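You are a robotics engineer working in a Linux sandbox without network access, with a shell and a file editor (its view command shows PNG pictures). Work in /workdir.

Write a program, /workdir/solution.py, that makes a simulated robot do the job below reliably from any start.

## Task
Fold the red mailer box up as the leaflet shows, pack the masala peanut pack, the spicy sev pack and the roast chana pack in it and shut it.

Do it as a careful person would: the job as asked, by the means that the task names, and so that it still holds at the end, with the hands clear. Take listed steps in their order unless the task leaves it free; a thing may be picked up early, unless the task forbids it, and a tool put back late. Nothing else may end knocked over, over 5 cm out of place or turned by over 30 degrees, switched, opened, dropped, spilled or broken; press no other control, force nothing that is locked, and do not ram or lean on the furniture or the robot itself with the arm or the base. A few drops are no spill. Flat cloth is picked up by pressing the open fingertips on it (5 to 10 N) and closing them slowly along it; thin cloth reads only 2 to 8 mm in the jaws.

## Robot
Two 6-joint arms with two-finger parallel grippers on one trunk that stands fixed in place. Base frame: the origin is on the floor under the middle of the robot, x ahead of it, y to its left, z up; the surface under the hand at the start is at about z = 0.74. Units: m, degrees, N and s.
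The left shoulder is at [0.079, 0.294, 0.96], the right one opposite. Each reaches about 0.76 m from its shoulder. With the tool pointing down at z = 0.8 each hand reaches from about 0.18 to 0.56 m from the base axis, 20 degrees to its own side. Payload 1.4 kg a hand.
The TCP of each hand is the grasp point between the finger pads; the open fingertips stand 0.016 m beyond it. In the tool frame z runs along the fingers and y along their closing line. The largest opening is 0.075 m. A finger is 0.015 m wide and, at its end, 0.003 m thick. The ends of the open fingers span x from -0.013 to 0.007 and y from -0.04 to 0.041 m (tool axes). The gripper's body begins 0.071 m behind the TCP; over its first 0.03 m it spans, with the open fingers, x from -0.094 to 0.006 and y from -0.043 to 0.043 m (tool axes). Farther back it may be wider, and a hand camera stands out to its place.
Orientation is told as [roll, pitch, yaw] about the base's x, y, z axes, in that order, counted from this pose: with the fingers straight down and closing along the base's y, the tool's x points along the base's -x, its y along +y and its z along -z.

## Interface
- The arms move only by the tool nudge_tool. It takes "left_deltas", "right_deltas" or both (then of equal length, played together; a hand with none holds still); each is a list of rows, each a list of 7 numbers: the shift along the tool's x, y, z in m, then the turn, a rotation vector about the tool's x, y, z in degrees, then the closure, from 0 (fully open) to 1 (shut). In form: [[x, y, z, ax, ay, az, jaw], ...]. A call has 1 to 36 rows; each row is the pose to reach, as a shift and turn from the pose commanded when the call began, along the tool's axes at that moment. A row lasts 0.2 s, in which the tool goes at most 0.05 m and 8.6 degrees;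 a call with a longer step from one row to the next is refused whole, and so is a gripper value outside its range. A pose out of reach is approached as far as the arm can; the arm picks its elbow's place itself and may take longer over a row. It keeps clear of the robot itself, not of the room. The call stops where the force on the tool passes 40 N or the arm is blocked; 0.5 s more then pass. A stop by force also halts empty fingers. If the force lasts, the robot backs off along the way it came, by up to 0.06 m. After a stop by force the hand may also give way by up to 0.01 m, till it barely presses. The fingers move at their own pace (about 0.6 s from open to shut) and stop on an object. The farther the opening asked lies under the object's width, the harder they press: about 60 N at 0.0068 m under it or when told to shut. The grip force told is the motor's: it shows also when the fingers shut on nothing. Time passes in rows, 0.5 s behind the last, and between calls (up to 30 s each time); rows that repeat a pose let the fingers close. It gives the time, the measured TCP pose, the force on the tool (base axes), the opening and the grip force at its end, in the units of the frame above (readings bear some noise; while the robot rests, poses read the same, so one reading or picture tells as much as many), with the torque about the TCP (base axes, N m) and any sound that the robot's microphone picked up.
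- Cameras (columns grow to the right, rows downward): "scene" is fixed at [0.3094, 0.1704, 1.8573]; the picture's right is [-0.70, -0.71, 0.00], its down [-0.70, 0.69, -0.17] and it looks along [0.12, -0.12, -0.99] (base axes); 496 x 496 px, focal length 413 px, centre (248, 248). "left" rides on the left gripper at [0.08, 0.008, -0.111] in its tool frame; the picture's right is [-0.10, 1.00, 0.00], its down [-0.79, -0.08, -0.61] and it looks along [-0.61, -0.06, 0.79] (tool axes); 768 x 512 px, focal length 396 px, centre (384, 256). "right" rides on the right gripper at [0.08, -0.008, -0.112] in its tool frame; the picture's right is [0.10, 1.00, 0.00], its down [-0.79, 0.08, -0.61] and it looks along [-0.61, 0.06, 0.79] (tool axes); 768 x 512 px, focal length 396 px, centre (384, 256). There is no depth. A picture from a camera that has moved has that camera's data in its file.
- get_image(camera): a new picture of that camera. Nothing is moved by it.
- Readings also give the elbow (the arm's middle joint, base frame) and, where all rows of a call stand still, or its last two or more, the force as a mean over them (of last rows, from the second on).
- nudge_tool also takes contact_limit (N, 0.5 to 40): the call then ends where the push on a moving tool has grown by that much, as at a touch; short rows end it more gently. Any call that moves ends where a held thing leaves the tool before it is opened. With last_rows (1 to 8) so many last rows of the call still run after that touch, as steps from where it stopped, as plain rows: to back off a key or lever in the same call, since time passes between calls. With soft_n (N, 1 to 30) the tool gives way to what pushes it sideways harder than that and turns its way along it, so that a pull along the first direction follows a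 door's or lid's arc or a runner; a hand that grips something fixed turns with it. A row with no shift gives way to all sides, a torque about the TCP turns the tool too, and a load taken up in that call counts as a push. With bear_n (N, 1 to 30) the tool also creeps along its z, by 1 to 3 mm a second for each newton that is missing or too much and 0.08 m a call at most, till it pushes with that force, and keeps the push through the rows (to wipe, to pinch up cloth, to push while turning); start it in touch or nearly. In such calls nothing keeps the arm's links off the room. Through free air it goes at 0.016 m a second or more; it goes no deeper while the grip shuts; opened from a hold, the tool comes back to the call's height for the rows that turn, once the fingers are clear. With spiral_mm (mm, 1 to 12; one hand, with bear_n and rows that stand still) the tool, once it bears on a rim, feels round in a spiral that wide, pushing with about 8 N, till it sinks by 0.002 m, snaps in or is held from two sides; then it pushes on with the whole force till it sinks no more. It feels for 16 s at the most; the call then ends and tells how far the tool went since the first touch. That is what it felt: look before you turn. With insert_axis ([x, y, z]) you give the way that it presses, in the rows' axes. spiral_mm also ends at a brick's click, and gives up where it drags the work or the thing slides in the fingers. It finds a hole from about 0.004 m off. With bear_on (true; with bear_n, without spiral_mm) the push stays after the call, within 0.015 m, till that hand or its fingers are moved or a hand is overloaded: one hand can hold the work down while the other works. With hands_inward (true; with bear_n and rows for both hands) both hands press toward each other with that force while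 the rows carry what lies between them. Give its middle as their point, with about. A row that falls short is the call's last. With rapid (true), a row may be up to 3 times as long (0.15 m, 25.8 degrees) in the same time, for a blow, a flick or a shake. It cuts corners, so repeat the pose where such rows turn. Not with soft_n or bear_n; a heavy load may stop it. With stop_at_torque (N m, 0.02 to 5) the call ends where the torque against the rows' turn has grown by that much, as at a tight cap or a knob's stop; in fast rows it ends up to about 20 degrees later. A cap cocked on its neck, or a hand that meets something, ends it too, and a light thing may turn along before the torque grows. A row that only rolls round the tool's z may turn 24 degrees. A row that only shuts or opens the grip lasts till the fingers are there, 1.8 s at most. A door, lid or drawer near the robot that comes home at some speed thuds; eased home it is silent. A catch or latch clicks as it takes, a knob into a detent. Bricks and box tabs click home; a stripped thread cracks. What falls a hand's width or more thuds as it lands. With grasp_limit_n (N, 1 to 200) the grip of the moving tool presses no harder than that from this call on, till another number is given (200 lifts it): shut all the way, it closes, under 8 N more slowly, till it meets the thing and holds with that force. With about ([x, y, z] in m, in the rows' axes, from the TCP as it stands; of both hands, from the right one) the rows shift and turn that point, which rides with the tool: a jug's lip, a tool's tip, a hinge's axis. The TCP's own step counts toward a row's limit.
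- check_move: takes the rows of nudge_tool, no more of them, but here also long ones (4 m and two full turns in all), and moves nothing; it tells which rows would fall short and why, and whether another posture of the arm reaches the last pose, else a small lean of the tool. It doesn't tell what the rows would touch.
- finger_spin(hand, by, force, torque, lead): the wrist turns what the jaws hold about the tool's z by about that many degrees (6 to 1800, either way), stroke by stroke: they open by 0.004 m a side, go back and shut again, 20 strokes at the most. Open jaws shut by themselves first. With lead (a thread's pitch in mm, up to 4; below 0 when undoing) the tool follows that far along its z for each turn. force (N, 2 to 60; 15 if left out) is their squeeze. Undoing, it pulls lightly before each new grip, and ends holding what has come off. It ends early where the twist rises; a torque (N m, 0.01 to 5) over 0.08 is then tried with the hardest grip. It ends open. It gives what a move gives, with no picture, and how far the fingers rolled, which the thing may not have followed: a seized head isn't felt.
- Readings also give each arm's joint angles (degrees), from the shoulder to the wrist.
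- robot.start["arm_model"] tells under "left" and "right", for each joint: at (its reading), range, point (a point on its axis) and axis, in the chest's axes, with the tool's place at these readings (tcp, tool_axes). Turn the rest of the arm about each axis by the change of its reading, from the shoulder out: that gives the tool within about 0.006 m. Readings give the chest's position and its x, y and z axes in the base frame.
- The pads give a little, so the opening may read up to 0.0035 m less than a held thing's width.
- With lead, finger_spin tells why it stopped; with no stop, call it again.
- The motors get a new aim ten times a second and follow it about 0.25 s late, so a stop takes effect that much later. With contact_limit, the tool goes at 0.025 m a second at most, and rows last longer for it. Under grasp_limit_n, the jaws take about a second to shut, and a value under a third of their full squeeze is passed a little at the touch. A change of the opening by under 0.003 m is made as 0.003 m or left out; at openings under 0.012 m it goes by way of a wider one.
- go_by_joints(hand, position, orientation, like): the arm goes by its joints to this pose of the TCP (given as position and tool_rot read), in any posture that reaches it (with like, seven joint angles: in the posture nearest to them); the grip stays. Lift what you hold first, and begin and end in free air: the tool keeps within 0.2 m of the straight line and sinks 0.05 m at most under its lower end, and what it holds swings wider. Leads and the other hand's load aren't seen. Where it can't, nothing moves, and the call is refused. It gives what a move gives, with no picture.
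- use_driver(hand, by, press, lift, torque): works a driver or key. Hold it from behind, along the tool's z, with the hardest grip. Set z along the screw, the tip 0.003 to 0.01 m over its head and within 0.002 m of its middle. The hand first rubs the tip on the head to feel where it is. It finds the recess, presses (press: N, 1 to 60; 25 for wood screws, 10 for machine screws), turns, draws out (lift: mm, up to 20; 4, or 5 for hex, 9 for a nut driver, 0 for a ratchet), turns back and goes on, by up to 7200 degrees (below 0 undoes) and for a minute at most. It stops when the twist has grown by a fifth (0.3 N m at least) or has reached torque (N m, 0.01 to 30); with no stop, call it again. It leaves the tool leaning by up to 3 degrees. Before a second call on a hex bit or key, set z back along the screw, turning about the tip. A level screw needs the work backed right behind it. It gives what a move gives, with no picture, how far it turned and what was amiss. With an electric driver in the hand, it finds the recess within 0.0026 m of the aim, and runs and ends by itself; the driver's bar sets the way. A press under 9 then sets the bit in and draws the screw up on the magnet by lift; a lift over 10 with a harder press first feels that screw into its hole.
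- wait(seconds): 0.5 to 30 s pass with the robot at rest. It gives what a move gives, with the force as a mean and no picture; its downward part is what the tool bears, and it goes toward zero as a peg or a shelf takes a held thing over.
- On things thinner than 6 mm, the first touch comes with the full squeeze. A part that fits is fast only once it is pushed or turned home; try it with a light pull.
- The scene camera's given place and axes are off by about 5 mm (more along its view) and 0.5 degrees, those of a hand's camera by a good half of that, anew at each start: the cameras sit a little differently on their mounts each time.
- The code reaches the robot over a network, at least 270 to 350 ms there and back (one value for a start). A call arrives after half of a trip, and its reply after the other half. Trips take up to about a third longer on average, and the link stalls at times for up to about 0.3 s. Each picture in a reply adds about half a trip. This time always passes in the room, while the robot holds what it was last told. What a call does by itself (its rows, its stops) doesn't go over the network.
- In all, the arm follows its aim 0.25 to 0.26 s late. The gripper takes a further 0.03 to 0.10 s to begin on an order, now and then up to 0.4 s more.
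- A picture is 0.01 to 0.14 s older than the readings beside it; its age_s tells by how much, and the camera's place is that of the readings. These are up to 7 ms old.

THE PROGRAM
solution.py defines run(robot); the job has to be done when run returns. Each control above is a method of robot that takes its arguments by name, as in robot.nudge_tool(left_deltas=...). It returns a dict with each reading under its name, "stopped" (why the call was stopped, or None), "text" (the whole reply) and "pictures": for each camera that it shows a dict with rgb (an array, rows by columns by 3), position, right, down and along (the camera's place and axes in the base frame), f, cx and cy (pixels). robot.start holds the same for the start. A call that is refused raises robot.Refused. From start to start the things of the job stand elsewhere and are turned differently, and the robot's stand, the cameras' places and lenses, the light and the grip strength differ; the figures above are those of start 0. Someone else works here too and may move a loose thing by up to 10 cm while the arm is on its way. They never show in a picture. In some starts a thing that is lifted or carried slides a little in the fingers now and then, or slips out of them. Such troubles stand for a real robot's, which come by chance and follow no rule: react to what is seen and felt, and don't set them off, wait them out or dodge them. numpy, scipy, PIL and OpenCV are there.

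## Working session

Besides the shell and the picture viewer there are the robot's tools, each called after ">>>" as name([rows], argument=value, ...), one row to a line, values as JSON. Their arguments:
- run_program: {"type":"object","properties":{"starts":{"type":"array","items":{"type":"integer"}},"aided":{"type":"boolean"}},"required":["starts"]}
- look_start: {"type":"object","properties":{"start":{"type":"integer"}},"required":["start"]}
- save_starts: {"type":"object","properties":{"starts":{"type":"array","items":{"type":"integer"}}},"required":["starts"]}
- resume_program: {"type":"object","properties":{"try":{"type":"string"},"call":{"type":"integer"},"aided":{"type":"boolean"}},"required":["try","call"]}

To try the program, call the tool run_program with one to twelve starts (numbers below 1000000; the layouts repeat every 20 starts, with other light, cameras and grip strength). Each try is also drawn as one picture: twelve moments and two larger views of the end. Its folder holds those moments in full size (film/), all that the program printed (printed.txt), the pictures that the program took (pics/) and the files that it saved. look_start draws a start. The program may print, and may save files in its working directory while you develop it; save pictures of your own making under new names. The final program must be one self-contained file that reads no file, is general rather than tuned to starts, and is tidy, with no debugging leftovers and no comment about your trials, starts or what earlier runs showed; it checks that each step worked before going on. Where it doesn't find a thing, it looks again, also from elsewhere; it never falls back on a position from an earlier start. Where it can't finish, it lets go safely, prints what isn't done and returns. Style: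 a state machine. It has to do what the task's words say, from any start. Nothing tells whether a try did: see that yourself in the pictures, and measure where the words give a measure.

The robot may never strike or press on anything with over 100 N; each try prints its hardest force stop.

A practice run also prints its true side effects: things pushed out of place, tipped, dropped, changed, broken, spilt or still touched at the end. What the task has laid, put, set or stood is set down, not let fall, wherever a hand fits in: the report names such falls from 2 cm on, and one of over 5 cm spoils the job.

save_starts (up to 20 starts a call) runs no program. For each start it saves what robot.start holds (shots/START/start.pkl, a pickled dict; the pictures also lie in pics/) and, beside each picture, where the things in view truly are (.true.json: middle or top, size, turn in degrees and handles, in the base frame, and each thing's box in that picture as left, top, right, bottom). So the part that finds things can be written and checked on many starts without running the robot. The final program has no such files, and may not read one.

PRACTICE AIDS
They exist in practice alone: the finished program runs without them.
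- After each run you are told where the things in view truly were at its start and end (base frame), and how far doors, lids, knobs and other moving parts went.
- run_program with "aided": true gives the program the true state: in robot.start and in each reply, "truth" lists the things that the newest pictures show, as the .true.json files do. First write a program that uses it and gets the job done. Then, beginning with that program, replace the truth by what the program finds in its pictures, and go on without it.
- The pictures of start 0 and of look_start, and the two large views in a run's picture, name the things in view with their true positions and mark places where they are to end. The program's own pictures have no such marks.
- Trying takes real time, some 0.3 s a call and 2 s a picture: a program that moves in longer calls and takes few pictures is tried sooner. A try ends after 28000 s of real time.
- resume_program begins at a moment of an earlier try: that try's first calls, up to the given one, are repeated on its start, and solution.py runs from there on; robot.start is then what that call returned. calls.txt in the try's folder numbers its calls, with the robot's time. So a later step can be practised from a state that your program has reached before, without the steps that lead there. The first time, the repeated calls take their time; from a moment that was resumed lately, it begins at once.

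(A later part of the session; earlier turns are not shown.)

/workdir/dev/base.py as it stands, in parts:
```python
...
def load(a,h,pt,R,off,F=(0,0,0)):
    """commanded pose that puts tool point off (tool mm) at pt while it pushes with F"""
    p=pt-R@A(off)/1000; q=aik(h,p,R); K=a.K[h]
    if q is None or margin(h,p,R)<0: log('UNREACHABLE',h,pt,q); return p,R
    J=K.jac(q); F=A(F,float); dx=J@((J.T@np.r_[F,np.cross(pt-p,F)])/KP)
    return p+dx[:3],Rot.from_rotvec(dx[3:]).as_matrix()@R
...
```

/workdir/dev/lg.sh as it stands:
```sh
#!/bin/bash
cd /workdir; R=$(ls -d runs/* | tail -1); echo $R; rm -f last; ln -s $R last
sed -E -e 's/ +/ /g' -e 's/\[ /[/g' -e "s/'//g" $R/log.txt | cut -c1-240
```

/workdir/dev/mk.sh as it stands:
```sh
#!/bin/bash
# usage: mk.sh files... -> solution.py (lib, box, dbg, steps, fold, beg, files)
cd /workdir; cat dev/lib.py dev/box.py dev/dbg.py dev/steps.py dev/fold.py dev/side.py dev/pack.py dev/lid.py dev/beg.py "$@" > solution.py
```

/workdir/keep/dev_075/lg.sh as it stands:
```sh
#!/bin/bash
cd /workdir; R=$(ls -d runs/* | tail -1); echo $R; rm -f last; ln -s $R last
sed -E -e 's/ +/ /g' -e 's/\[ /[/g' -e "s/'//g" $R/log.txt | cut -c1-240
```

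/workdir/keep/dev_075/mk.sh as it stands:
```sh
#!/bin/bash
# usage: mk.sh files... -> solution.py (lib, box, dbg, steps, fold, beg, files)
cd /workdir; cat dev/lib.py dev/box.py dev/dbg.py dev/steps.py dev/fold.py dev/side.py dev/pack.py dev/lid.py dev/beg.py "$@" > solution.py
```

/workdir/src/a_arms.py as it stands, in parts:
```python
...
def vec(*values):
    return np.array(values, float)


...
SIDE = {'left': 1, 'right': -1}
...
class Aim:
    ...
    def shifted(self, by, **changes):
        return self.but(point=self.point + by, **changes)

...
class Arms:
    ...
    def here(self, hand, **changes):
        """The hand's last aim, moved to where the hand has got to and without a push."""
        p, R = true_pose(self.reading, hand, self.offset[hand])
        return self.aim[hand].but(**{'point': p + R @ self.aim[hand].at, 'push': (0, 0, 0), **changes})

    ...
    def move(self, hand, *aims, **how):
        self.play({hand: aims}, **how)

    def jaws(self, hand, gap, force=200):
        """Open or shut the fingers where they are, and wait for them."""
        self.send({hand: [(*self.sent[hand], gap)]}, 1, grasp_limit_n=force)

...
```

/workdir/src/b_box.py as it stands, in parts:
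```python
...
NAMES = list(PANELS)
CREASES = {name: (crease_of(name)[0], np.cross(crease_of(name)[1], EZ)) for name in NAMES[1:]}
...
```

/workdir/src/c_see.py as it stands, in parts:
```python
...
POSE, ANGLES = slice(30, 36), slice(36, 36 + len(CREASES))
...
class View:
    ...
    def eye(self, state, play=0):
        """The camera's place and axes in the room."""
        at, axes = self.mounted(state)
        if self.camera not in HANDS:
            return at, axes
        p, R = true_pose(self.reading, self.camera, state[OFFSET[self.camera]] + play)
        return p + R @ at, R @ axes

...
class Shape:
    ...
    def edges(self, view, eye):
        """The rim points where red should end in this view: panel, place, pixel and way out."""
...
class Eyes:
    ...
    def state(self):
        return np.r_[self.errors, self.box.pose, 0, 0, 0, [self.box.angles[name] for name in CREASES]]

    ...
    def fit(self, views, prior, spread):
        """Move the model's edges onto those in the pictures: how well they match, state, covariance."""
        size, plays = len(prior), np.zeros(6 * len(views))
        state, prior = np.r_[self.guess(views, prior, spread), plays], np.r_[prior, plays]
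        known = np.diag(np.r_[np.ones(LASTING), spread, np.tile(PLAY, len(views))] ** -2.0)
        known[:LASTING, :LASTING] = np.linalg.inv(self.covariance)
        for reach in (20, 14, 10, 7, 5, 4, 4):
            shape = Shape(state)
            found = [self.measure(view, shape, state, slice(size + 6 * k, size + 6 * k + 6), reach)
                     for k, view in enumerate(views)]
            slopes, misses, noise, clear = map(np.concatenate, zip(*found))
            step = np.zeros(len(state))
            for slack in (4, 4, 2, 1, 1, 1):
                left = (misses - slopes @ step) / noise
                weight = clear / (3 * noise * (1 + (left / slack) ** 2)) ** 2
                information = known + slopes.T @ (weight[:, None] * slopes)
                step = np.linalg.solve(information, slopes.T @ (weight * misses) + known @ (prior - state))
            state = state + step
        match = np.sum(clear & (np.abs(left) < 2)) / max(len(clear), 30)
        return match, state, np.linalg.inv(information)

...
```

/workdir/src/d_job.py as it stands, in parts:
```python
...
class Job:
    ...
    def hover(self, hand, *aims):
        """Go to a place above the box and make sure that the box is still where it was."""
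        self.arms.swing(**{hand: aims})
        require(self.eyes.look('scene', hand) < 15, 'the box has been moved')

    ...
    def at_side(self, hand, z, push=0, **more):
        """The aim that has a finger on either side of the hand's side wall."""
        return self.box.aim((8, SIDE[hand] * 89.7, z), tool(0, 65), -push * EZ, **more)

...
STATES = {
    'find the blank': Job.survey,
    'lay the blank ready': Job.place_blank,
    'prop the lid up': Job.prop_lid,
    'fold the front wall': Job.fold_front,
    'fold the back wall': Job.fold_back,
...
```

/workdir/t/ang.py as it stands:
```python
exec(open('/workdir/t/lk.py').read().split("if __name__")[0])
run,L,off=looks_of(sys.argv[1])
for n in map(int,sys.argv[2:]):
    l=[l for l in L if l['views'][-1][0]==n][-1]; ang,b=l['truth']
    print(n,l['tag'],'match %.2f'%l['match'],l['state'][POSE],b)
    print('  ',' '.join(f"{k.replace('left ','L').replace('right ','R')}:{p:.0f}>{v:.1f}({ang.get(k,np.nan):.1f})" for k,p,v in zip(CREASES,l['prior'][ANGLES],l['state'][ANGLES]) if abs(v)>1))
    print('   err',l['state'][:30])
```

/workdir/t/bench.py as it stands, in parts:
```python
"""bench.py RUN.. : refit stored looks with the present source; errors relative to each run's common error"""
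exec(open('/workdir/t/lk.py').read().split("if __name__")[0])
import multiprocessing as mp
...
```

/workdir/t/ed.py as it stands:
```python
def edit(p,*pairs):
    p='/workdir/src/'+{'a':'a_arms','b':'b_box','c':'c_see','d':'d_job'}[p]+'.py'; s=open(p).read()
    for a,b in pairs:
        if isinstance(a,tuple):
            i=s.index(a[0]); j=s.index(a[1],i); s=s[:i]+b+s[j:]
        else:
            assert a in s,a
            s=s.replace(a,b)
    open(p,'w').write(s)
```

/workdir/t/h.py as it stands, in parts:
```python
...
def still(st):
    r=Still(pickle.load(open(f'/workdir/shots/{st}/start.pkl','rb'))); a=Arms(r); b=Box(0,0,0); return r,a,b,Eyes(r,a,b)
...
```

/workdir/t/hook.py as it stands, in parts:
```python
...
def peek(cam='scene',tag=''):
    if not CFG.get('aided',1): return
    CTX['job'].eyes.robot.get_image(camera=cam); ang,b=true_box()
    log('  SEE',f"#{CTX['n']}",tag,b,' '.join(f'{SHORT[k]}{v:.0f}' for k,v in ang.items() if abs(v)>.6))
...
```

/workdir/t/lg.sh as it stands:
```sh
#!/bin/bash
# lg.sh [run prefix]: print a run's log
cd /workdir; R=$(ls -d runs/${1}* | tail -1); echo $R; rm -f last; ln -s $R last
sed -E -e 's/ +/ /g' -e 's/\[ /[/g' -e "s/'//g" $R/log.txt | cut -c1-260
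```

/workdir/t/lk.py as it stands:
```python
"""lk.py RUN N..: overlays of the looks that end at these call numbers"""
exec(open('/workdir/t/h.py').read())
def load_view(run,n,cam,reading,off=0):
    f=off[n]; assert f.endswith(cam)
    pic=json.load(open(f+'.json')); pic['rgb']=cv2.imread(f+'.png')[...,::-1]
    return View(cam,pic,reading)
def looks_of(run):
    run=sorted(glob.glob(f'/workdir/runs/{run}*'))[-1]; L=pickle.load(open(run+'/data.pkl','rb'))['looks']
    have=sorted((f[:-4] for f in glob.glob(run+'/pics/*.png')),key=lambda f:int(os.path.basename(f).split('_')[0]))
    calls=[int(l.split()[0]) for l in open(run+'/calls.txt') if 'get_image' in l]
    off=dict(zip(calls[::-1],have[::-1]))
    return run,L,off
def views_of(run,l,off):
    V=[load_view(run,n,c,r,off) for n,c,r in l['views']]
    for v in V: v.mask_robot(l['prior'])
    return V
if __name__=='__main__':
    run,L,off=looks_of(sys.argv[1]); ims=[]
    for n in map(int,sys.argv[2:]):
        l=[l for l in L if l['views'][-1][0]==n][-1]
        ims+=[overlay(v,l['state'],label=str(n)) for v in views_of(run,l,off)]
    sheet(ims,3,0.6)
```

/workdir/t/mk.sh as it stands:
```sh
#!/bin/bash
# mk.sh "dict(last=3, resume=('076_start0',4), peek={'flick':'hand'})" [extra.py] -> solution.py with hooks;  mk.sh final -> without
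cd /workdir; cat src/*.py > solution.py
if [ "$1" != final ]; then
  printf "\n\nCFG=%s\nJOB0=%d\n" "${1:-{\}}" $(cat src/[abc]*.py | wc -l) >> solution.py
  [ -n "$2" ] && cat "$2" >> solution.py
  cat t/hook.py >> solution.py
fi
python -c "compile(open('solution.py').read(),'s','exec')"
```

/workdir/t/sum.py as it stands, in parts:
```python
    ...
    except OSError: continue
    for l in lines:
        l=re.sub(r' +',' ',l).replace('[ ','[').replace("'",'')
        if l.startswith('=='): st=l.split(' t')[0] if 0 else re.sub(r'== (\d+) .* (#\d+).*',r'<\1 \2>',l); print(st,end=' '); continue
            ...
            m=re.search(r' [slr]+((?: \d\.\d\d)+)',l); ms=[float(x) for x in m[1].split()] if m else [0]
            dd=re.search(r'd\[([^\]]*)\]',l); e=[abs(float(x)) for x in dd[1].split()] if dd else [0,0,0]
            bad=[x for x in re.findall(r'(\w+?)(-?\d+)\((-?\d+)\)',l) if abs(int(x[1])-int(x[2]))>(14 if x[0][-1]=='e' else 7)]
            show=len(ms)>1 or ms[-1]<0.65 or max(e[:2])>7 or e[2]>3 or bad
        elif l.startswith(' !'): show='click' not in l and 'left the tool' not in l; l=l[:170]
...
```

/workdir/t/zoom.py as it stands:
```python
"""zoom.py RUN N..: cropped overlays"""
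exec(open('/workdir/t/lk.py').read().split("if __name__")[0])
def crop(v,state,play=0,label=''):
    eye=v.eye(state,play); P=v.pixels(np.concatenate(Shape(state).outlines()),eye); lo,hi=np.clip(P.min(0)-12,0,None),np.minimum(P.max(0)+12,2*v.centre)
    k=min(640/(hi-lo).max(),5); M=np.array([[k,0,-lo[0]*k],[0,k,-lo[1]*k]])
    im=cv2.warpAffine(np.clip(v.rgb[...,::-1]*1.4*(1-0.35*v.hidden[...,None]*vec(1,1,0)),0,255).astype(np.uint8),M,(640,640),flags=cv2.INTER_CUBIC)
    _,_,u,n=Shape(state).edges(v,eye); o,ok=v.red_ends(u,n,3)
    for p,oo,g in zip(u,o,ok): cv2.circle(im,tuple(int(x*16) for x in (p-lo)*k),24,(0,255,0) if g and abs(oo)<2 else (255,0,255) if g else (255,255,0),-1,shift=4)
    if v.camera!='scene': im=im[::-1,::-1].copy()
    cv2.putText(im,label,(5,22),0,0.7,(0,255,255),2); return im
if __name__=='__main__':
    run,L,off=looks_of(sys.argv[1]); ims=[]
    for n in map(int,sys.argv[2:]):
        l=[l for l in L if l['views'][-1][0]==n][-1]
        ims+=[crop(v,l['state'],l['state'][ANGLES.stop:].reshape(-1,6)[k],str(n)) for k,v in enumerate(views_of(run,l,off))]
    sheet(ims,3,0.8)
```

```bash
cd /workdir; python - <<'E'
s=open('t/sum.py').read()
s=s.replace("    for l in lines:\n","""    D=[[float(x) for x in m.split()] for m in re.findall(r' d\\[([^\\]]*)\\]',' '.join(lines))]; import numpy as np
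    C=np.median(D,0) if D else np.zeros(3); print('  common',C.round(1),end=' ')
    for l in lines:
""")
s=s.replace("e=[abs(float(x)) for x in dd[1].split()] if dd","e=[abs(float(x)-c) for x,c in zip(dd[1].split(),C)] if dd").replace("max(e[:2])>7","max(e[:2])>6")
s=s.replace("(14 if x[0][-1]=='e' else 7)","(14 if x[0] in('Lt','Li','Rt','Ri') or x[0][-1]=='e' else 7)")
open('t/sum.py','w').write(s)
E
for s in 3 4 5 6 7 9 10; do echo "-- $s"; t/lg.sh 087_start$s | grep -E 'roll_side:42[0-9]|roll_side:419|seat_tabs|click|lock_side:4(69|70)' | grep -v '^L' | awk '{$3="";print}' | head -24 | tr '\n' ';' | sed 's/ at\[/[/g' | cut -c1-900; echo; done
```

```text
-- 3
m #180  l[11 82 14] e[3 -3 4] w8;m #181  l[10 86 14] e[2 -3 4] w8;j #182  l (15,) w15.3;j #183  l (0,) w8.4;j #184  l (15,) w15.3;j #185  l (0,) w8.4;j #186  l (15,) w15.3;j #187  l (0,) w8.4;j #188  l (30.4,) w30.3;m #189  l[9 89 108] e[1 -1 -2] w30;m #201  l[4 87 69] e[-1 0 0] w5;m #202  l[3 88 68] e[-1 1 -1] w5;m #203  l[-1 88 65] e[-4 0 -2] w5;m #204  l[-4 89 62] e[-3 1 -3] w5;TROUBLE the  of the left side have not clicked;m #224  l[3 86 70] e[-1 -1 0] w4;m #225  l[2 87 69] e[-1 1 -1] w4;m #226  l[-2 89 66] e[-4 2 -3] w4;m #227  l[-4 90 63] e[-2 1 -3] w4;TROUBLE the  of the left side have not clicked;

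-- 4
m #171  l[9 82 13] e[1 -3 3] w8;m #172  l[9 86 13] e[1 -3 3] w8;j #173  l (15,) w15.4;j #174  l (0,) w8.5;j #175  l (15,) w15.5;j #176  l (0,) w8.4;j #177  l (15,) w15.4;j #178  l (0,) w8.5;j #179  l (30.5,) w30.5;m #180  l[6 91 107] e[-2 1 -3] w30;m #192  l[3 87 68] e[-1 0 0] w6;m #193  l[1 86 66] e[-1 -1 -2] w6;m #194  l[-3 87 64] e[-4 1 -3] w6;m #195  l[-5 88 60] e[-2 1 -4] w6;TROUBLE the  of the left side have not clicked;m #215  l[3 86 69] e[-1 -1 -1] w4;m #216  l[1 85 67] e[-2 -1 -2] w4;m #217  l[-2 86 64] e[-3 1 -2] w4;m #218  l[-5 87 60] e[-2 1 -4] w4;TROUBLE the  of the left side have not clicked;

-- 5
m #194  l[10 82 14] e[2 -3 4] w9;m #195  l[10 87 14] e[2 -3 4] w8;j #196  l (15,) w14.4;j #197  l (0,) w8.4;j #198  l (15,) w15.6;j #199  l (0,) w8.4;j #200  l (15,) w15.6;j #201  l (0,) w8.4;j #202  l (30.4,) w30.4;m #203  l[5 89 106] e[-3 -1 -4] w30;m #215  l[2 88 70] e[-1 0 -1] w5;m #216  l[1 89 69] e[-1 1 -1] w5;m #217  l[-3 90 66] e[-4 2 -3] w5;m #218  l[-5 92 63] e[-2 1 -3] w5;TROUBLE the  of the left side have not clicked;m #238  l[2 88 69] e[-1 0 0] w5;m #239  l[1 87 68] e[-2 0 -1] w5;m #240  l[-3 90 65] e[-4 2 -3] w5;m #241  l[-5 90 63] e[-2 0 -2] w5;TROUBLE the  of the left side have not clicked;

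-- 6
m #172  l[10 81 14] e[2 -4 4] w8;m #173  l[10 86 14] e[2 -3 4] w8;j #174  l (15,) w14.6;j #175  l (0,) w8.5;j #176  l (15,) w15.5;j #177  l (0,) w8.5;j #178  l (15,) w15.5;j #179  l (0,) w8.5;j #180  l (30.5,) w30.4;m #181  l[6 88 106] e[-2 -1 -4] w30;m #193  l[3 87 69] e[-1 0 0] w5;m #194  l[2 88 68] e[-2 1 -1] w5;m #195  l[-2 88 65] e[-4 0 -3] w5;m #196  l[-4 88 62] e[-2 0 -3] w5;TROUBLE the  of the left side have not clicked;m #216  l[3 87 69] e[-1 1 0] w5;m #217  l[2 87 68] e[-1 0 -1] w5;m #218  l[-3 88 64] e[-5 1 -5] w5;m #219  l[-4 88 62] e[-1 0 -1] w5;TROUBLE the  of the left side have not clicked;

-- 7
m #172  l[10 82 14] e[2 -3 4] w8;m #173  l[10 86 13] e[2 -3 3] w8;j #174  l (15,) w15.5;j #175  l (0,) w8.3;j #176  l (15,) w15.5;j #177  l (0,) w8.6;j #178  l (15,) w15.5;j #179  l (0,) w8.6;j #180  l (30.6,) w30.6;m #181  l[6 93 106] e[-2 3 -4] w31;! 192  {heard: click, click};m #193  l[4 88 67] e[-1 1 0] w5;m #194  l[3 88 66] e[-1 0 -1] w5;m #231  r[7 -85 15] e[-1 0 5] w8;m #232  r[7 -90 15] e[-1 0 5] w8;j #233  r (15,) w15.5;j #234  r (0,) w8.3;j #235  r (15,) w15.5;j #236  r (0,) w8.3;j #237  r (15,) w15.5;! 238  {heard: click, click};j #238  r (0,) w8.3;j #239  r (30.3,) w30.2;m #240  r[8 -92 105] e[0 -2 -5] w30;

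-- 9
m #172  l[9 82 13] e[1 -3 3] w8;m #173  l[8 87 12] e[0 -2 2] w8;j #174  l (15,) w15.6;j #175  l (0,) w8.4;j #176  l (15,) w15.6;j #177  l (0,) w8.4;j #178  l (15,) w15.6;j #179  l (0,) w8.4;j #180  l (30.4,) w30.4;m #181  l[6 89 105] e[-2 -1 -5] w30;! 192  {heard: click, click};m #193  l[2 87 68] e[-1 0 0] w5;m #194  l[2 88 67] e[-1 1 -1] w5;m #231  r[9 -87 14] e[1 -2 4] w8;m #232  r[8 -91 14] e[0 -1 4] w8;j #233  r (15,) w14.4;j #234  r (0,) w8.4;j #235  r (15,) w15.4;! 236  {heard: click, click};j #236  r (0,) w8.4;j #237  r (15,) w15.6;j #238  r (0,) w8.4;j #239  r (30.4,) w30.4;m #240  r[7 -92 106] e[-1 -3 -4] w30;

-- 10
m #197  l[10 82 15] e[2 -3 5] w8;m #198  l[10 86 15] e[2 -3 5] w8;j #199  l (15,) w15.4;j #200  l (0,) w8.5;j #201  l (15,) w15.4;! 202  {heard: click, click};j #202  l (0,) w8.4;j #203  l (15,) w15.4;j #204  l (0,) w8.5;j #205  l (30.5,) w30.4;m #206  l[6 91 106] e[-2 1 -4] w30;m #218  l[3 89 68] e[0 2 -1] w6;m #219  l[2 88 66] e[-1 -1 -2] w6;m #256  r[7 -86 14] e[-1 -1 4] w8;m #257  r[7 -91 14] e[-1 -1 4] w8;j #258  r (15,) w14.5;j #259  r (0,) w8.5;j #260  r (15,) w15.4;j #261  r (0,) w8.5;j #262  r (15,) w15.4;j #263  r (0,) w8.5;j #264  r (30.5,) w30.4;m #265  r[6 -91 107] e[-2 -1 -3] w30;! 276  {heard: click, click};
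```

```bash
cd /workdir
cat > /tmp/x.py <<'E'

def stroke(self,hand,force=9,push=15):
    arms=self.arms
    self.hover(hand, self.at_side(hand, 170, gap=38).shifted(self.box.R @ vec(-30, SIDE[hand]*20, 0)), self.at_side(hand, 95))
    arms.move(hand, self.at_side(hand, 60), self.at_side(hand, 30, gap=20), pace=20)
    arms.jaws(hand,0,force); peek('scene','pinched')
    arms.move(hand, self.at_side(hand, 22, push/2), pace=8); peek('scene','half')
    arms.move(hand, self.at_side(hand, 14, push), pace=5,rest=1); peek('scene','down')
    arms.move(hand, arms.here(hand), pace=15); peek('scene','unloaded')
    arms.jaws(hand,30); peek('scene','open')
    arms.move(hand, self.at_side(hand, 20), self.at_side(hand, 110))
def lock(job):
    for k in range(2):
        stroke(job,'left')
        if job.arms.clicks>=2: break
STATES['lock the left side']=lock
E
t/mk.sh "dict(tries=1,last=7,resume=('087_start3',7))" /tmp/x.py
```

```text
(no output)
```

>>> resume_program(try="087_start3", call=196, aided=true)

```text
start 3: the program ran to its end; ended at 405 s after 15 calls; force stops 0; side effects: none; picture: runs/088_start3/film.png
truly, at the start (base frame, m): red mailer box middle [0.425, 0.205, 0.741], turned -116.0 degrees; masala peanut pack middle [0.392, -0.229, 0.757], turned -66.0 degrees; red mailer box inside top [0.429, 0.204, 0.743], turned -116.0 degrees; spicy sev pack middle [0.46, -0.194, 0.757], turned -63.0 degrees; roast chana pack middle [0.527, -0.16, 0.757], turned -60.0 degrees; red mailer box right front ear middle [0.297, 0.139, 0.741], turned to -0.0 degrees (shut 90.0, open 0.0); red mailer box right wall top middle [0.356, 0.059, 0.741], turned to 0.0 degrees (shut 90.0, open 0.0); red mailer box right inner wall middle [0.341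, 0.027, 0.741], turned to 0.0 degrees (shut 90.0, open 0.0); red mailer box right outer wall middle [0.371, 0.092, 0.741], turned to -0.0 degrees (shut 90.0, open 0.0); red mailer box front wall middle [0.345, 0.244, 0.741], turned to 0.0 degrees (shut 90.0, open 0.0); red mailer box right back ear middle [0.455, 0.064, 0.741], turned to 0.0 degrees (shut 90.0, open 0.0); red mailer box back wall middle [0.506, 0.167, 0.741], turned to -0.0 degrees (shut 90.0, open 0.0); red mailer box left front ear middle [0.396, 0.347, 0.741], turned to -0.0 degrees (shut 90.0, open 0.0); red mailer box right lid wing middle [0.539, 0.034, 0.741], turned to 0.0 degrees (shut 90.0, open 0.0); pack tray middle [0.46, -0.194, 0.747], turned -63.0 degrees; red mailer box left outer wall middle [0.48, 0.319, 0.741], turned to -0.0 degrees (shut 90.0, open 0.0)
truly, at the end (base frame, m): red mailer box middle [0.409, 0.185, 0.741], turned -78.0 degrees; masala peanut pack middle [0.392, -0.229, 0.757], turned -66.0 degrees; red mailer box inside top [0.413, 0.186, 0.743], turned -78.0 degrees; spicy sev pack middle [0.46, -0.194, 0.757], turned -63.0 degrees; roast chana pack middle [0.527, -0.16, 0.757], turned -60.0 degrees; red mailer box left wall top middle [0.39, 0.274, 0.807], turned to 80.9 degrees (shut 90.0, open 0.0); red mailer box left inner wall middle [0.391, 0.27, 0.776], turned to 98.4 degrees (shut 90.0, open 0.0); red mailer box left outer wall middle [0.389, 0.277, 0.774], turned to 89.6 degrees (shut 90.0, open 0.0); red mailer box left back ear middle [0.422, 0.28, 0.774], turned to 89.5 degrees (shut 90.0, open 0.0); red mailer box left lid wing middle [0.48, 0.309, 0.848], turned to 0.4 degrees (shut 90.0, open 0.0); red mailer box lid middle [0.502, 0.206,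 0.848], turned to -38.2 degrees (shut 90.0, open 0.0); red mailer box back wall middle [0.466, 0.198, 0.774], turned to 87.4 degrees (shut 90.0, open 0.0); red mailer box front wall middle [0.353, 0.173, 0.774], turned to 87.5 degrees (shut 90.0, open 0.0); red mailer box tuck flap middle [0.556, 0.217, 0.911], turned to -1.4 degrees (shut 90.0, open 0.0); red mailer box right lid wing middle [0.525, 0.102, 0.848], turned to 0.1 degrees (shut 90.0, open 0.0); red mailer box right back ear middle [0.505, 0.095, 0.772], turned to -41.8 degrees (shut 90.0, open 0.0)
truly, parts that move: red mailer box right front ear turns from 90 (shut) to 0 (open) degrees: -0 at the start, -45.5 to 0.1 on the way, -20.3 at the end; red mailer box right wall top turns from 90 (shut) to 0 (open) degrees: 0 at the start, 0 to 2.2 on the way, 1.2 at the end; red mailer box right inner wall turns from 90 (shut) to 0 (open) degrees: 0 at the start, 0 to 1.6 on the way, 1.3 at the end; red mailer box right outer wall turns from 90 (shut) to 0 (open) degrees: -0 at the start, -0 to 7.7 on the way, 0.6 at the end; red mailer box front wall turns from 90 (shut) to 0 (open) degrees: 0 at the start, -0.1 to 151.9 on the way, 87.5 at the end; red mailer box right back ear turns from 90 (shut) to 0 (open) degrees: 0 at the start, -77.2 to 0.1 on the way, -41.8 at the end; red mailer box back wall turns from 90 (shut) to 0 (open) degrees: -0 at the start, -0 to 161 on the way, 87.4 at the end; red mailer box left front ear turns from 90 (shut) to 0 (open) degrees: -0 at the start, -45.5 to 162 on the way, 89.5 at the end
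```

```bash
cd /workdir; t/lg.sh 088 | cut -c1-150
```

```text
runs/088_start3
== 7 lock the left side #196 t382 real475
s #197 hover:86 l at[9 90 100] e[1 0 5] w75
L #199 hover:87 sl 0.92 [408 182 12] d[-0.7 -4. -0.2] Lt82(69) Li98(109)
m #200 l at[10 90 32] e[2 0 2] w20
j #201 l (0, 9) w8.7
 SEE #202 pinched [409. 185. 12. 0.] Li113 Lo90 Lt67 Lbe90 back86 front86 lid-38 Rbe-42 tuck-1 Rfe-20
m #203 l at[8 90 30] e[0 0 8] w9
 SEE #204 half [409. 185. 12. 0.] Li112 Lo90 Lt68 Lbe90 back86 front86 lid-38 Rbe-42 tuck-1 Rfe-20
 ! 205 {heard: click, click}
m #205 l at[6 92 25] e[-2 2 11] w9
 SEE #206 down [409. 185. 12. 0.] Li100 Lo90 Lt81 Lbe90 back87 front87 lid-38 Rbe-42 tuck-1 Rfe-20
m #207 l at[10 91 30] e[4 -1 5] w9
 SEE #208 unloaded [409. 185. 12. 0.] Li100 Lo90 Lt81 Lbe90 back87 front87 lid-38 Rbe-42 tuck-1 Rfe-20
j #209 l (30,) w30.0
 SEE #210 open [409. 185. 12. 0.] Li98 Lo90 Lt81 Lbe90 back87 front88 lid-38 Rbe-42 Rfe-20 tuck-1
m #211 l at[8 91 109] e[0 2 -1] w30
== 8 close the right side #211 t405 real503
STOP
t405 real503 calls211 off [0.2 -0.3 0.5 -0.4 -0.8 -0. ] [0.8 0.1 -0.2 0.3 1.8 -2.7]
```

```bash
cd /workdir; t/lg.sh 087_start8 | sed -n '/== 2/,$p' | cut -c1-130 | grep -v '^s'; for s in 3 4 5 6 7 9 10; do echo "-- $s"; t/lg.sh 087_start$s | grep -E 'flick:22[05]|prop_lid:24[69]' | cut -c1-120; done; python t/ang.py 087_start10 68 | head -2
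```

```text
== 2 prop the lid up #49 t88 real111
m #51 press:93/prop_lid:240 r at[-30 18 6] e[0 -2 7] w0
m #52 press:96/prop_lid:240 r at[-32 19 3] e[-2 1 -3] w0
m #53 press:96/prop_lid:240 r at[-36 24 -3] e[-4 5 -6] w0
m #55 feel_table:207/flick:217 l at[303 21 0] e[0 1 4] w75
m #56 flick:218/prop_lid:243 l at[290 20 0] e[1 0 0] w75
m #57 flick:225/prop_lid:243 l at[262 22 101] e[3 1 -3] w75
 ! 58 flick:227/prop_lid:243 {stopped: stopped in row 4 (right hand): the force on the tool passed its limit at 40 N (the readings
m #58 flick:227/prop_lid:243 l at[267 22 98] e[-63 2 27] w75
 TROUBLE stopped in row 4 (right hand): the force on the tool passed its limit at 40 N (the readings are from after the stop); the
j #60 back_off:673 l (75.0,) w74.9
m #61 back_off:676 l at[291 44 197] e[-2 2 -3] w75
j #63 back_off:673 r (15,) w14.9
m #64 back_off:676 r at[-47 33 196] e[0 2 -4] w15
L #68 inspect:79/back_off:677 slr 0.85 [403 115 92] d[-4.3 -6.1 -0.2] 
== 2 prop the lid up #68 t121 real145
m #70 press:93/prop_lid:240 r at[-30 19 6] e[0 -1 8] w0
m #71 press:96/prop_lid:240 r at[-31 22 2] e[-2 3 -4] w0
m #72 press:96/prop_lid:240 r at[-34 27 -3] e[-2 5 -5] w0
m #74 feel_table:207/flick:217 l at[302 22 1] e[-1 2 5] w75
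m #75 flick:218/prop_lid:243 l at[289 21 0] e[0 1 0] w75
m #76 flick:225/prop_lid:243 l at[234 33 97] e[-23 12 -6] w75
m #77 flick:227/prop_lid:243 l at[332 23 68] e[2 3 0] w75
L #79 prop_lid:246 ls 0.96 [403 117 92] d[-4.9 -6.4 -1. ] lid6 tuck-1
m #81 feel_table:207/prop_lid:248 l at[310 20 3] e[1 0 7] w75
 ! 82 prop_lid:249 {stopped: stopped in row 6 (left hand): the force on the tool passed its limit at 40 N (the readings are from a
m #82 prop_lid:249 l at[283 17 4] e[23 -3 1] w75
 TROUBLE stopped in row 6 (left hand): the force on the tool passed its limit at 40 N (the readings are from after the stop); the 
END
t154 real179 calls82 off [1. -0.3 0.5 0.3 -0.6 -1. ] [-0.7 0.4 0. 2.7 0.4 0.5]
-- 3
m #65 flick:225/prop_lid:243 l at[259 22 101] e[3 1 -3] w75
L #68 prop_lid:246 ls 0.97 [400 117 88] d[-1.8 -3.2 0.1] lid4 tuck-0
m #71 prop_lid:249 l at[265 20 4] e[5 0 0] w75
-- 4
m #57 flick:225/prop_lid:243 l at[257 23 99] e[1 3 -4] w75
L #60 prop_lid:246 ls 0.93 [404 113 92] d[-11. -2.6 -1. ] lid3 tuck-1
m #63 prop_lid:249 l at[266 18 3] e[6 -2 0] w75
-- 5
m #49 flick:225/prop_lid:243 l at[262 23 102] e[3 1 -3] w75
L #52 prop_lid:246 ls 0.96 [407 118 87] d[5.6 4.2 0.3] lid5 tuck-2(0)
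m #55 prop_lid:249 l at[267 19 4] e[7 -1 0] w74
-- 6
m #57 flick:225/prop_lid:243 l at[263 23 100] e[4 2 -4] w75
L #60 prop_lid:246 ls 0.98 [406 117 86] d[7.5 -2.3 0.1] lid3 tuck1
m #63 prop_lid:249 l at[268 18 3] e[8 -2 1] w75
-- 7
m #57 flick:225/prop_lid:243 l at[262 21 99] e[4 1 -5] w75
L #60 prop_lid:246 ls 0.98 [404 120 89] d[-2.4 -0.2 -0. ] lid4 tuck-1
m #63 prop_lid:249 l at[265 19 3] e[5 -1 1] w75
-- 9
m #57 flick:225/prop_lid:243 l at[259 23 103] e[2 1 -3] w75
L #60 prop_lid:246 ls 0.94 [399 116 88] d[-2.7 3.1 -0.6] lid4 tuck-1
m #63 prop_lid:249 l at[266 20 4] e[6 0 0] w75
-- 10
m #65 flick:225/prop_lid:243 l at[264 24 101] e[5 2 -4] w75
L #68 prop_lid:246 ls 0.96 [400 118 87] d[-3.2 5.4 0.5] lid4 tuck-2(0)
 ! 71 prop_lid:249 {stopped: stopped in row 5 (left hand): the force on the tool passed its limit at 40 N (the readings 
m #71 prop_lid:249 l at[294 18 4] e[34 -2 1] w75
m #88 prop_lid:249 l at[269 18 3] e[9 -2 0] w75
68 prop_lid:246 match 0.96 [399.8 118.4  87.5   0.   -0.    0. ] [403. 113.  87.   0.]
   lid:5>3.6(3.4) tuck:0>-1.9(0.1)
```

```bash
cd /workdir; cat > /tmp/p.py <<'E'
import pickle,glob,numpy as np,collections
np.set_printoptions(precision=0,suppress=True,linewidth=200)
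T=collections.defaultdict(list)
for d in sorted(glob.glob('runs/087*')):
    for l in pickle.load(open(d+'/data.pkl','rb'))['lags']:
        F=np.array(l['F']); 
        if np.linalg.norm(F)>22: T[l['tag'],l['hand'][0],round(np.linalg.norm(l['push']))].append((d[14:],round(np.linalg.norm(F))))
for k,v in T.items(): print(k,' '.join(f'{a}:{b}' for a,b in v))
E
python /tmp/p.py; t/lg.sh 087_start5 | sed -n '/== 4/,/== 5/p' | cut -c1-150 | grep -E 'fold_back:(29[68]|30[69]|31)|back_off|^L'
```

```text
('press:96/prop_lid:240', 'r', 24) 10:24 10:24 3:24 5:24 6:23 8:22 8:22 9:22
('press:96/fold_back:296', 'r', 24) 10:23 3:22 5:23 5:23 6:23 7:22 9:22
('fold_back:298', 'r', 24) 10:26 3:26 4:23 5:26 5:23 6:24 7:23 9:25
('overfold:195/fold_back:306', 'l', 26) 10:23 3:27 5:25 5:26 6:23 7:25
('overfold:195/fold_back:306', 'l', 29) 10:23 3:25 5:28 5:27 6:25 7:27 9:25
('fold_back:310', 'r', 24) 10:23 3:22 4:23 6:24 7:23 9:22
('lean:103/lock_side:469', 'l', 27) 3:26 3:26 4:24 4:25 5:25 5:25 6:26 6:24
('lean:103/lock_side:469', 'l', 33) 3:32 3:30 4:29 4:29 5:34 5:31 6:32 6:32
('overfold:195/fold_back:306', 'l', 23) 4:23 5:23 6:23
('press:96/scoop_front:271', 'l', 24) 6:22 9:23
('fold_back:309', 'r', 24) 9:22
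L #91 hover:87/fold_back:295 sr 0.95 [408 117 87] d[6.8 3.2 0.4] tilt12.0 
s #92 press:92/fold_back:296 r at[-18 -1 49] e[0 -1 2] w0
m #93 press:93/fold_back:296 r at[-18 0 6] e[0 0 8] w0
m #94 press:96/fold_back:296 r at[-19 1 5] e[-1 1 -1] w0
m #95 press:96/fold_back:296 r at[-22 1 3] e[-3 0 -3] w0
m #96 fold_back:298 r at[-34 3 -5] e[-15 2 -10] w0
L #98 fold_back:300 sl 0.96 [406 113 86] d[7.2 5.8 1.1] front68 Lfe-15~10 Rfe-16(-14)~4
m #104 overfold:195/fold_back:306 l at[23 24 39] e[3 4 -9] w0
m #105 overfold:195/fold_back:306 l at[18 25 34] e[5 5 -8] w0
m #106 overfold:195/fold_back:306 l at[14 26 28] e[7 6 -6] w0
m #107 overfold:195/fold_back:306 l at[12 28 20] e[9 8 -8] w0
m #108 overfold:195/fold_back:306 l at[12 31 14] e[9 11 -11] w0
m #109 overfold:198/fold_back:306 l at[130 23 80] e[0 3 -3] w0
 ! 110 fold_back:309 {stopped: stopped in row 3 (right hand): the arm was blocked; the commanded pose is now the measured one, stopped in row 3 (right
m #110 fold_back:309 r at[-20 -6 9] e[-5 -6 4] w0
j #112 back_off:673 l (15,) w14.8
m #113 back_off:676 l at[165 44 196] e[-1 1 -4] w15
j #115 back_off:673 r (15,) w14.8
m #116 back_off:676 r at[-50 6 197] e[0 0 -3] w15
L #120 inspect:79/back_off:677 slr 0.95 [401 89 85] d[7. 4.9 1.1] front69 back88 lid-26 Lfe-18 Lbe-43 Rfe-13(-16) Rbe-45(-42)
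L #124 hover:87/fold_back:295 sr 0.93 [401 89 85] d[6.7 4.7 1. ] 
s #125 press:92/fold_back:296 r at[-20 0 49] e[-2 0 1] w0
m #126 press:93/fold_back:296 r at[-19 0 6] e[-1 0 7] w0
m #127 press:96/fold_back:296 r at[-21 0 5] e[-2 0 -1] w0
m #128 press:96/fold_back:296 r at[-24 2 1] e[-3 1 -3] w0
m #129 fold_back:298 r at[-31 0 -3] e[-10 -1 -7] w0
L #131 fold_back:300 sl 0.95 [401 87 85] d[6.6 4.1 0.7] front68(66)~4 Lfe-15(-12)~10 Rfe-15(-12)~5
m #134 overfold:195/fold_back:306 l at[6 34 33] e[-7 14 -8] w0
m #135 overfold:195/fold_back:306 l at[2 34 23] e[-2 14 -6] w0
m #136 overfold:195/fold_back:306 l at[3 35 20] e[1 15 -5] w0
m #137 overfold:195/fold_back:306 l at[3 36 19] e[1 16 -6] w0
m #138 overfold:195/fold_back:306 l at[4 40 16] e[2 20 -9] w0
m #139 overfold:198/fold_back:306 l at[130 22 79] e[-1 2 -4] w0
m #140 fold_back:309 r at[-33 1 -7] e[-13 1 -12] w0
m #141 fold_back:310 r at[-18 -6 2] e[2 -6 -2] w0
m #142 lift:100/fold_back:311 r at[-19 -4 96] e[-2 2 -6] w0
s #143 fold_back:312 l at[257 20 133] e[-3 0 3] w0
L #147 inspect:79/fold_back:313 slr 0.94 [403 91 85] d[6. 4.4 0.9] front73 back89 lid-40 Lfe-21(-17) Lbe-46 Rfe-14(-17) Rbe-47(-45)
```

```bash
cd /workdir; python t/zoom.py 087_start7 410 443
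```

```text
(no output)
```

View /tmp/m.png

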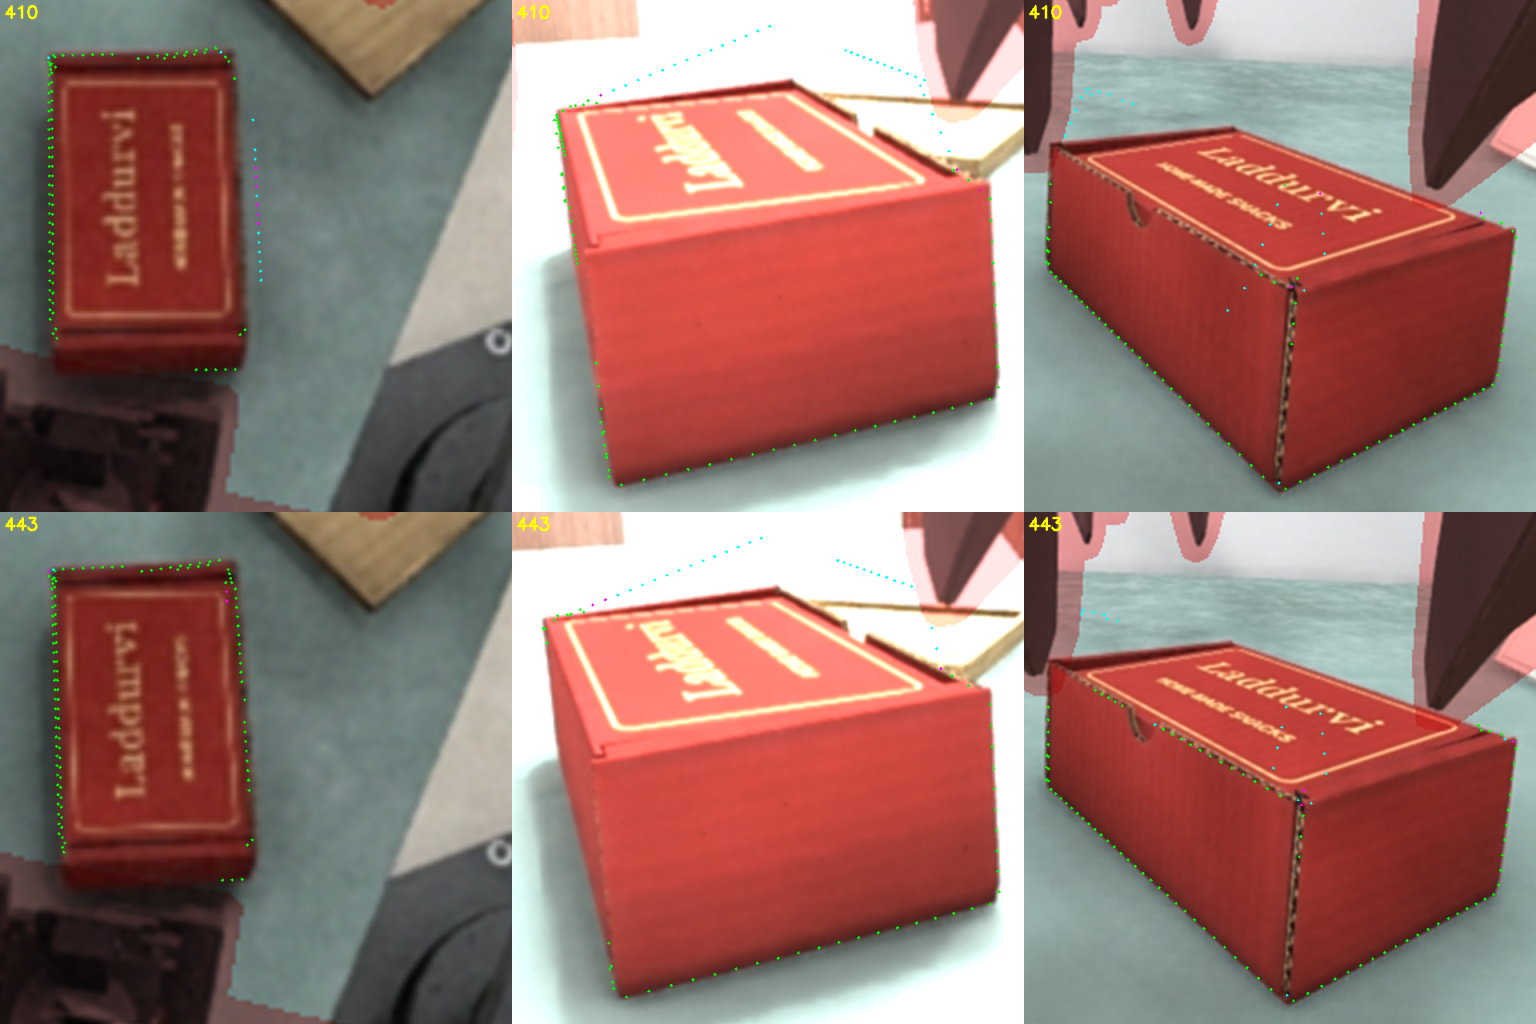

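```bash
cd /workdir; cat > /tmp/p.py <<'E'
exec(open('/workdir/t/lk.py').read().split("if __name__")[0])
import collections
run,L,off=looks_of('087_start7'); l=[l for l in L if l['views'][-1][0]==410][-1]
V=views_of(run,l,off); r,a,b,E=still(0); E.covariance=l['cov']; k=ANGLES.start+list(CREASES).index('lid')
m0=E.measure
def m(view,shape,state,play,reach):
    o=m0(view,shape,state,play,reach); u=np.abs(o[0][:,k])>0.05
    p=shape.edges(view,view.eye(state,state[play]))[0]
    print(view.camera,reach,'lid %.1f tuck %.1f'%(state[k],state[k+1]),collections.Counter(NAMES[i] for i in p[u&o[3]]),(o[1]/o[0][:,k].clip(-9,9).round(3).__add__(1e-9))[u&o[3]][:8]); return o
E.measure=m; E.fit(V,l['prior'],l['spread'])
E
python /tmp/p.py | head -12 | cut -c1-220
```

```text
scene 20 lid 91.0 tuck 88.0 Counter({'lid': 27, 'tuck': 25, 'left wing': 1}) [-13.3 -18.8 -20.6 -19.8 -18.5 -19.  -15.3 -17.1]
left 20 lid 91.0 tuck 88.0 Counter({'lid': 21}) [-1.7 -1.8 -1.7 -1.7 -1.8 -1.7 -1.8 -1.7]
right 20 lid 91.0 tuck 88.0 Counter({'lid': 10}) [-2.4 -2.3 -2.1 -1.9 -2.  -1.8 -1.8 -1.7]
scene 14 lid 89.8 tuck 88.1 Counter({'left wing': 1}) [35.8]
left 14 lid 89.8 tuck 88.1 Counter({'lid': 29, 'tuck': 1}) [0.4 0.4 0.4 0.5 0.4 0.5 0.5 0.5]
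right 14 lid 89.8 tuck 88.1 Counter({'lid': 17, 'tuck': 1}) [-11.1  -3.4  -2.2  -2.   -1.4  -1.3  -0.9  -0.8]
scene 10 lid 89.9 tuck 88.0 Counter({'left wing': 1}) [32.4]
left 10 lid 89.9 tuck 88.0 Counter({'lid': 29, 'tuck': 1}) [0.3 0.3 0.3 0.4 0.3 0.3 0.4 0.4]
right 10 lid 89.9 tuck 88.0 Counter({'lid': 17, 'tuck': 1}) [-11.8  -3.8  -2.5  -2.4  -1.6  -1.5  -1.1  -0.9]
scene 7 lid 89.8 tuck 88.0 Counter({'left wing': 1}) [31.2]
left 7 lid 89.8 tuck 88.0 Counter({'lid': 29}) [0.3 0.3 0.3 0.4 0.3 0.4 0.4 0.4]
right 7 lid 89.8 tuck 88.0 Counter({'lid': 17}) [-12.3  -3.9  -2.6  -2.5  -1.7  -1.5  -1.1  -1. ]
```

```bash
cd /workdir; cat > /tmp/p.py <<'E'
exec(open('/workdir/t/lk.py').read().split("if __name__")[0])
import collections
for run,n in(('087_start7',410),('085',420)):
  run,L,off=looks_of(run); l=[l for l in L if l['views'][-1][0]==n][-1]
  V=views_of(run,l,off); k=ANGLES.start+list(CREASES).index('lid')
  for seed in range(8):
    r,a,b,E=still(0); E.covariance=l['cov']; E.rng=np.random.default_rng(seed); tr=[]
    m0=E.measure
    def m(view,shape,state,play,reach):
        if view.camera=='scene': tr.append((round(state[k]),round(state[k+1])))
        return m0(view,shape,state,play,reach)
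    E.measure=m; mm,s,c=E.fit(V,l['prior'],l['spread']); print(seed,tr,round(mm,2))
E
python /tmp/p.py | cut -c1-220
```

```text
0 [(91, 88), (90, 88), (90, 88), (90, 88), (90, 88), (90, 88), (89, 88)] 0.87
1 [(91, 82), (90, 79), (90, 84), (90, 83), (90, 81), (90, 83), (89, 81)] 0.92
2 [(89, 88), (90, 88), (90, 88), (90, 88), (90, 88), (90, 88), (89, 88)] 0.87
3 [(91, 88), (90, 88), (90, 88), (90, 88), (90, 88), (90, 88), (89, 88)] 0.87
4 [(88, 88), (90, 88), (90, 88), (90, 88), (90, 88), (90, 88), (89, 88)] 0.87
5 [(90, 87), (90, 88), (90, 88), (90, 88), (90, 88), (90, 88), (89, 88)] 0.87
6 [(91, 88), (73, 88), (77, 90), (77, 88), (77, 93), (77, 92), (76, 85)] 0.81
7 [(91, 88), (90, 88), (90, 88), (90, 88), (90, 88), (90, 88), (89, 88)] 0.87
0 [(90, 88), (87, 88), (88, 87), (88, 81), (88, 86), (88, 87), (88, 87)] 0.84
1 [(90, 88), (87, 89), (88, 81), (88, 86), (88, 87), (88, 87), (88, 81)] 0.87
2 [(93, 92), (63, 89), (71, 101), (73, 88), (73, 98), (74, 88), (74, 98)] 0.9
3 [(93, 87), (66, 88), (72, 100), (73, 88), (73, 98), (74, 88), (74, 98)] 0.9
4 [(103, 89), (89, 88), (89, 87), (88, 81), (88, 86), (88, 87), (88, 87)] 0.83
5 [(87, 90), (89, 87), (88, 82), (88, 86), (88, 87), (88, 87), (88, 81)] 0.87
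6 [(86, 93), (89, 88), (88, 87), (88, 81), (88, 86), (88, 87), (88, 87)] 0.83
7 [(88, 91), (89, 88), (88, 87), (88, 81), (88, 86), (88, 87), (88, 87)] 0.83
```

```bash
cd /workdir; python - <<'E'
exec(open('t/ed.py').read())
edit('c',("""        for reach in (20, 14, 10, 7, 5, 4, 4):
""","""        damping = np.zeros(len(state))
        damping[ANGLES] = 0.25
        for reach in (20, 14, 10, 7, 5, 4, 4):
"""),("np.linalg.solve(information, slopes.T @ (weight * misses) + known @ (prior - state))","np.linalg.solve(information + np.diag(damping),\n                                       slopes.T @ (weight * misses) + known @ (prior - state))"))
E
python /tmp/p.py | cut -c1-220; python t/bench.py 087_start7 087_start9 087_start10 087_start5 | cut -c1-200 | grep -v -E 'top:|inner:'
```

```text
0 [(91, 88), (90, 88), (90, 88), (90, 88), (90, 88), (90, 88), (90, 88)] 0.87
1 [(91, 82), (91, 82), (90, 82), (90, 82), (90, 82), (90, 82), (90, 82)] 0.89
2 [(89, 88), (89, 88), (90, 88), (90, 88), (90, 88), (90, 88), (90, 88)] 0.87
3 [(91, 88), (90, 88), (90, 88), (90, 88), (90, 88), (90, 88), (90, 88)] 0.87
4 [(88, 88), (89, 88), (89, 88), (90, 88), (90, 88), (90, 88), (90, 88)] 0.87
5 [(90, 87), (90, 87), (90, 87), (90, 87), (90, 87), (90, 87), (89, 87)] 0.87
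6 [(91, 88), (90, 88), (90, 88), (90, 88), (90, 88), (90, 88), (90, 88)] 0.87
7 [(91, 88), (90, 88), (90, 88), (90, 88), (90, 88), (90, 88), (90, 88)] 0.87
0 [(90, 88), (89, 88), (89, 88), (89, 88), (89, 88), (89, 88), (89, 88)] 0.83
1 [(90, 88), (89, 88), (89, 88), (89, 88), (89, 88), (89, 88), (89, 88)] 0.83
2 [(93, 92), (93, 92), (93, 92), (93, 92), (93, 92), (92, 92), (92, 92)] 0.81
3 [(93, 87), (92, 87), (92, 87), (92, 87), (92, 87), (92, 87), (92, 87)] 0.8
4 [(103, 89), (103, 89), (103, 89), (103, 89), (103, 89), (103, 89), (103, 89)] 0.88
5 [(87, 90), (87, 90), (87, 90), (87, 90), (87, 90), (87, 90), (87, 89)] 0.83
6 [(86, 93), (86, 93), (86, 93), (87, 93), (87, 93), (87, 93), (87, 93)] 0.81
7 [(88, 91), (88, 91), (88, 91), (88, 91), (88, 91), (88, 91), (88, 91)] 0.83
087_start7 common [-1.1  0.2  0.7] rms new [1.4 0.9 0.3] old [1.4 0.9 0.3] match 0.920 old 0.921 t 1.4
    133 carry:117/turn_box:325 sr 0.96(0.96) [-0.6 -0.6 -0.1] [-0.6 -0.6 -0.1] front:72(78)
    311 inspect:79/fold_left_wing:540 slr 0.93(0.95) [ 0.8  0.3 -0. ] [ 0.9  0.4 -0.1] left wing:87(80)
    410 shut:665 slr 0.87(0.82) [ 1.9 -0.   0.1] [ 1.8 -0.4  0.1] left wing:80(89) right wing:81(89)
    420 inspect:79/back_off:677 slr 0.87(0.87) [2.2 0.2 0.3] [2.2 0.3 0.2] lid:77(91) left wing:80(89) right wing:81(89)
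    424 inspect:79/shut:646 slr 0.87(0.87) [2.9 0.7 0.3] [3.  0.7 0.3] lid:76(91) left wing:80(89) right wing:81(89)
    443 shut:665 slr 0.80(0.82) [ 3.5 -0.2 -0.5] [ 3.5 -0.3 -0.6] left wing:80(89) right wing:81(88)
087_start9 common [-2.4  2.1 -0.4] rms new [0.8 1.4 0.3] old [0.8 1.3 0.3] match 0.899 old 0.899 t 1.0
    311 inspect:79/fold_left_wing:540 slr 0.88(0.92) [ 1.  -2.2  0.5] [ 1.3 -1.8  0.4] left wing:97(87)
    314 hover:87/hold_front:338 sr 0.71(0.70) [ 0.5 -0.5  0. ] [ 0.5 -0.5 -0. ]
    330 inspect:79/fold_tuck:557 slr 0.89(0.92) [ 2.  -1.6  0.5] [ 1.4 -2.   0.4] tuck:43(49)
    367 hover:87/make_room:610 sr 0.82(0.82) [-0.7  3.7  0.4] [-0.7  3.7  0.4]
    382 hover:87/stow:600 sr 0.82(0.82) [-1.4  4.2  0.5] [-1.4  4.2  0.5]
    410 shut:665 slr 0.80(0.84) [ 0.4 -1.6  0.4] [ 0.5 -1.5  0.4] left wing:84(89)
87_start10 common [-3.6  5.8  0.9] rms new [1.3 1.  0.3] old [1.3 1.  0.3] match 0.916 old 0.919 t 1.0
    150 inspect:79/fold_back:313 slr 0.89(0.94) [0.5 0.1 0. ] [0.6 0.3 0.1] front:80(72) right front ear:-4(-20)
    158 carry:117/turn_box:325 sr 0.97(0.97) [-1.9 -0.1  0.5] [-1.9 -0.1  0.5] front:73(78)
    436 shut:665 slr 0.85(0.85) [ 0.8 -0.9  0.1] [ 0.7 -0.9  0.1] left wing:81(89)
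087_start5 common [5.8 4.8 0.8] rms new [0.7 0.8 0.3] old [0.7 0.8 0.3] match 0.920 old 0.928 t 1.2
    120 inspect:79/back_off:677 slr 0.79(0.95) [1.1 0.1 0.3] [1.1 0.1 0.3] back:98(88) lid:-42(-26)
    131 fold_back:300 sl 0.96(0.95) [ 0.8 -0.8 -0. ] [ 0.8 -0.7 -0. ] front:71(66)
    147 inspect:79/fold_back:313 slr 0.93(0.94) [ 0.2 -0.6  0.2] [ 0.2 -0.4  0.2] front:77(72)
```

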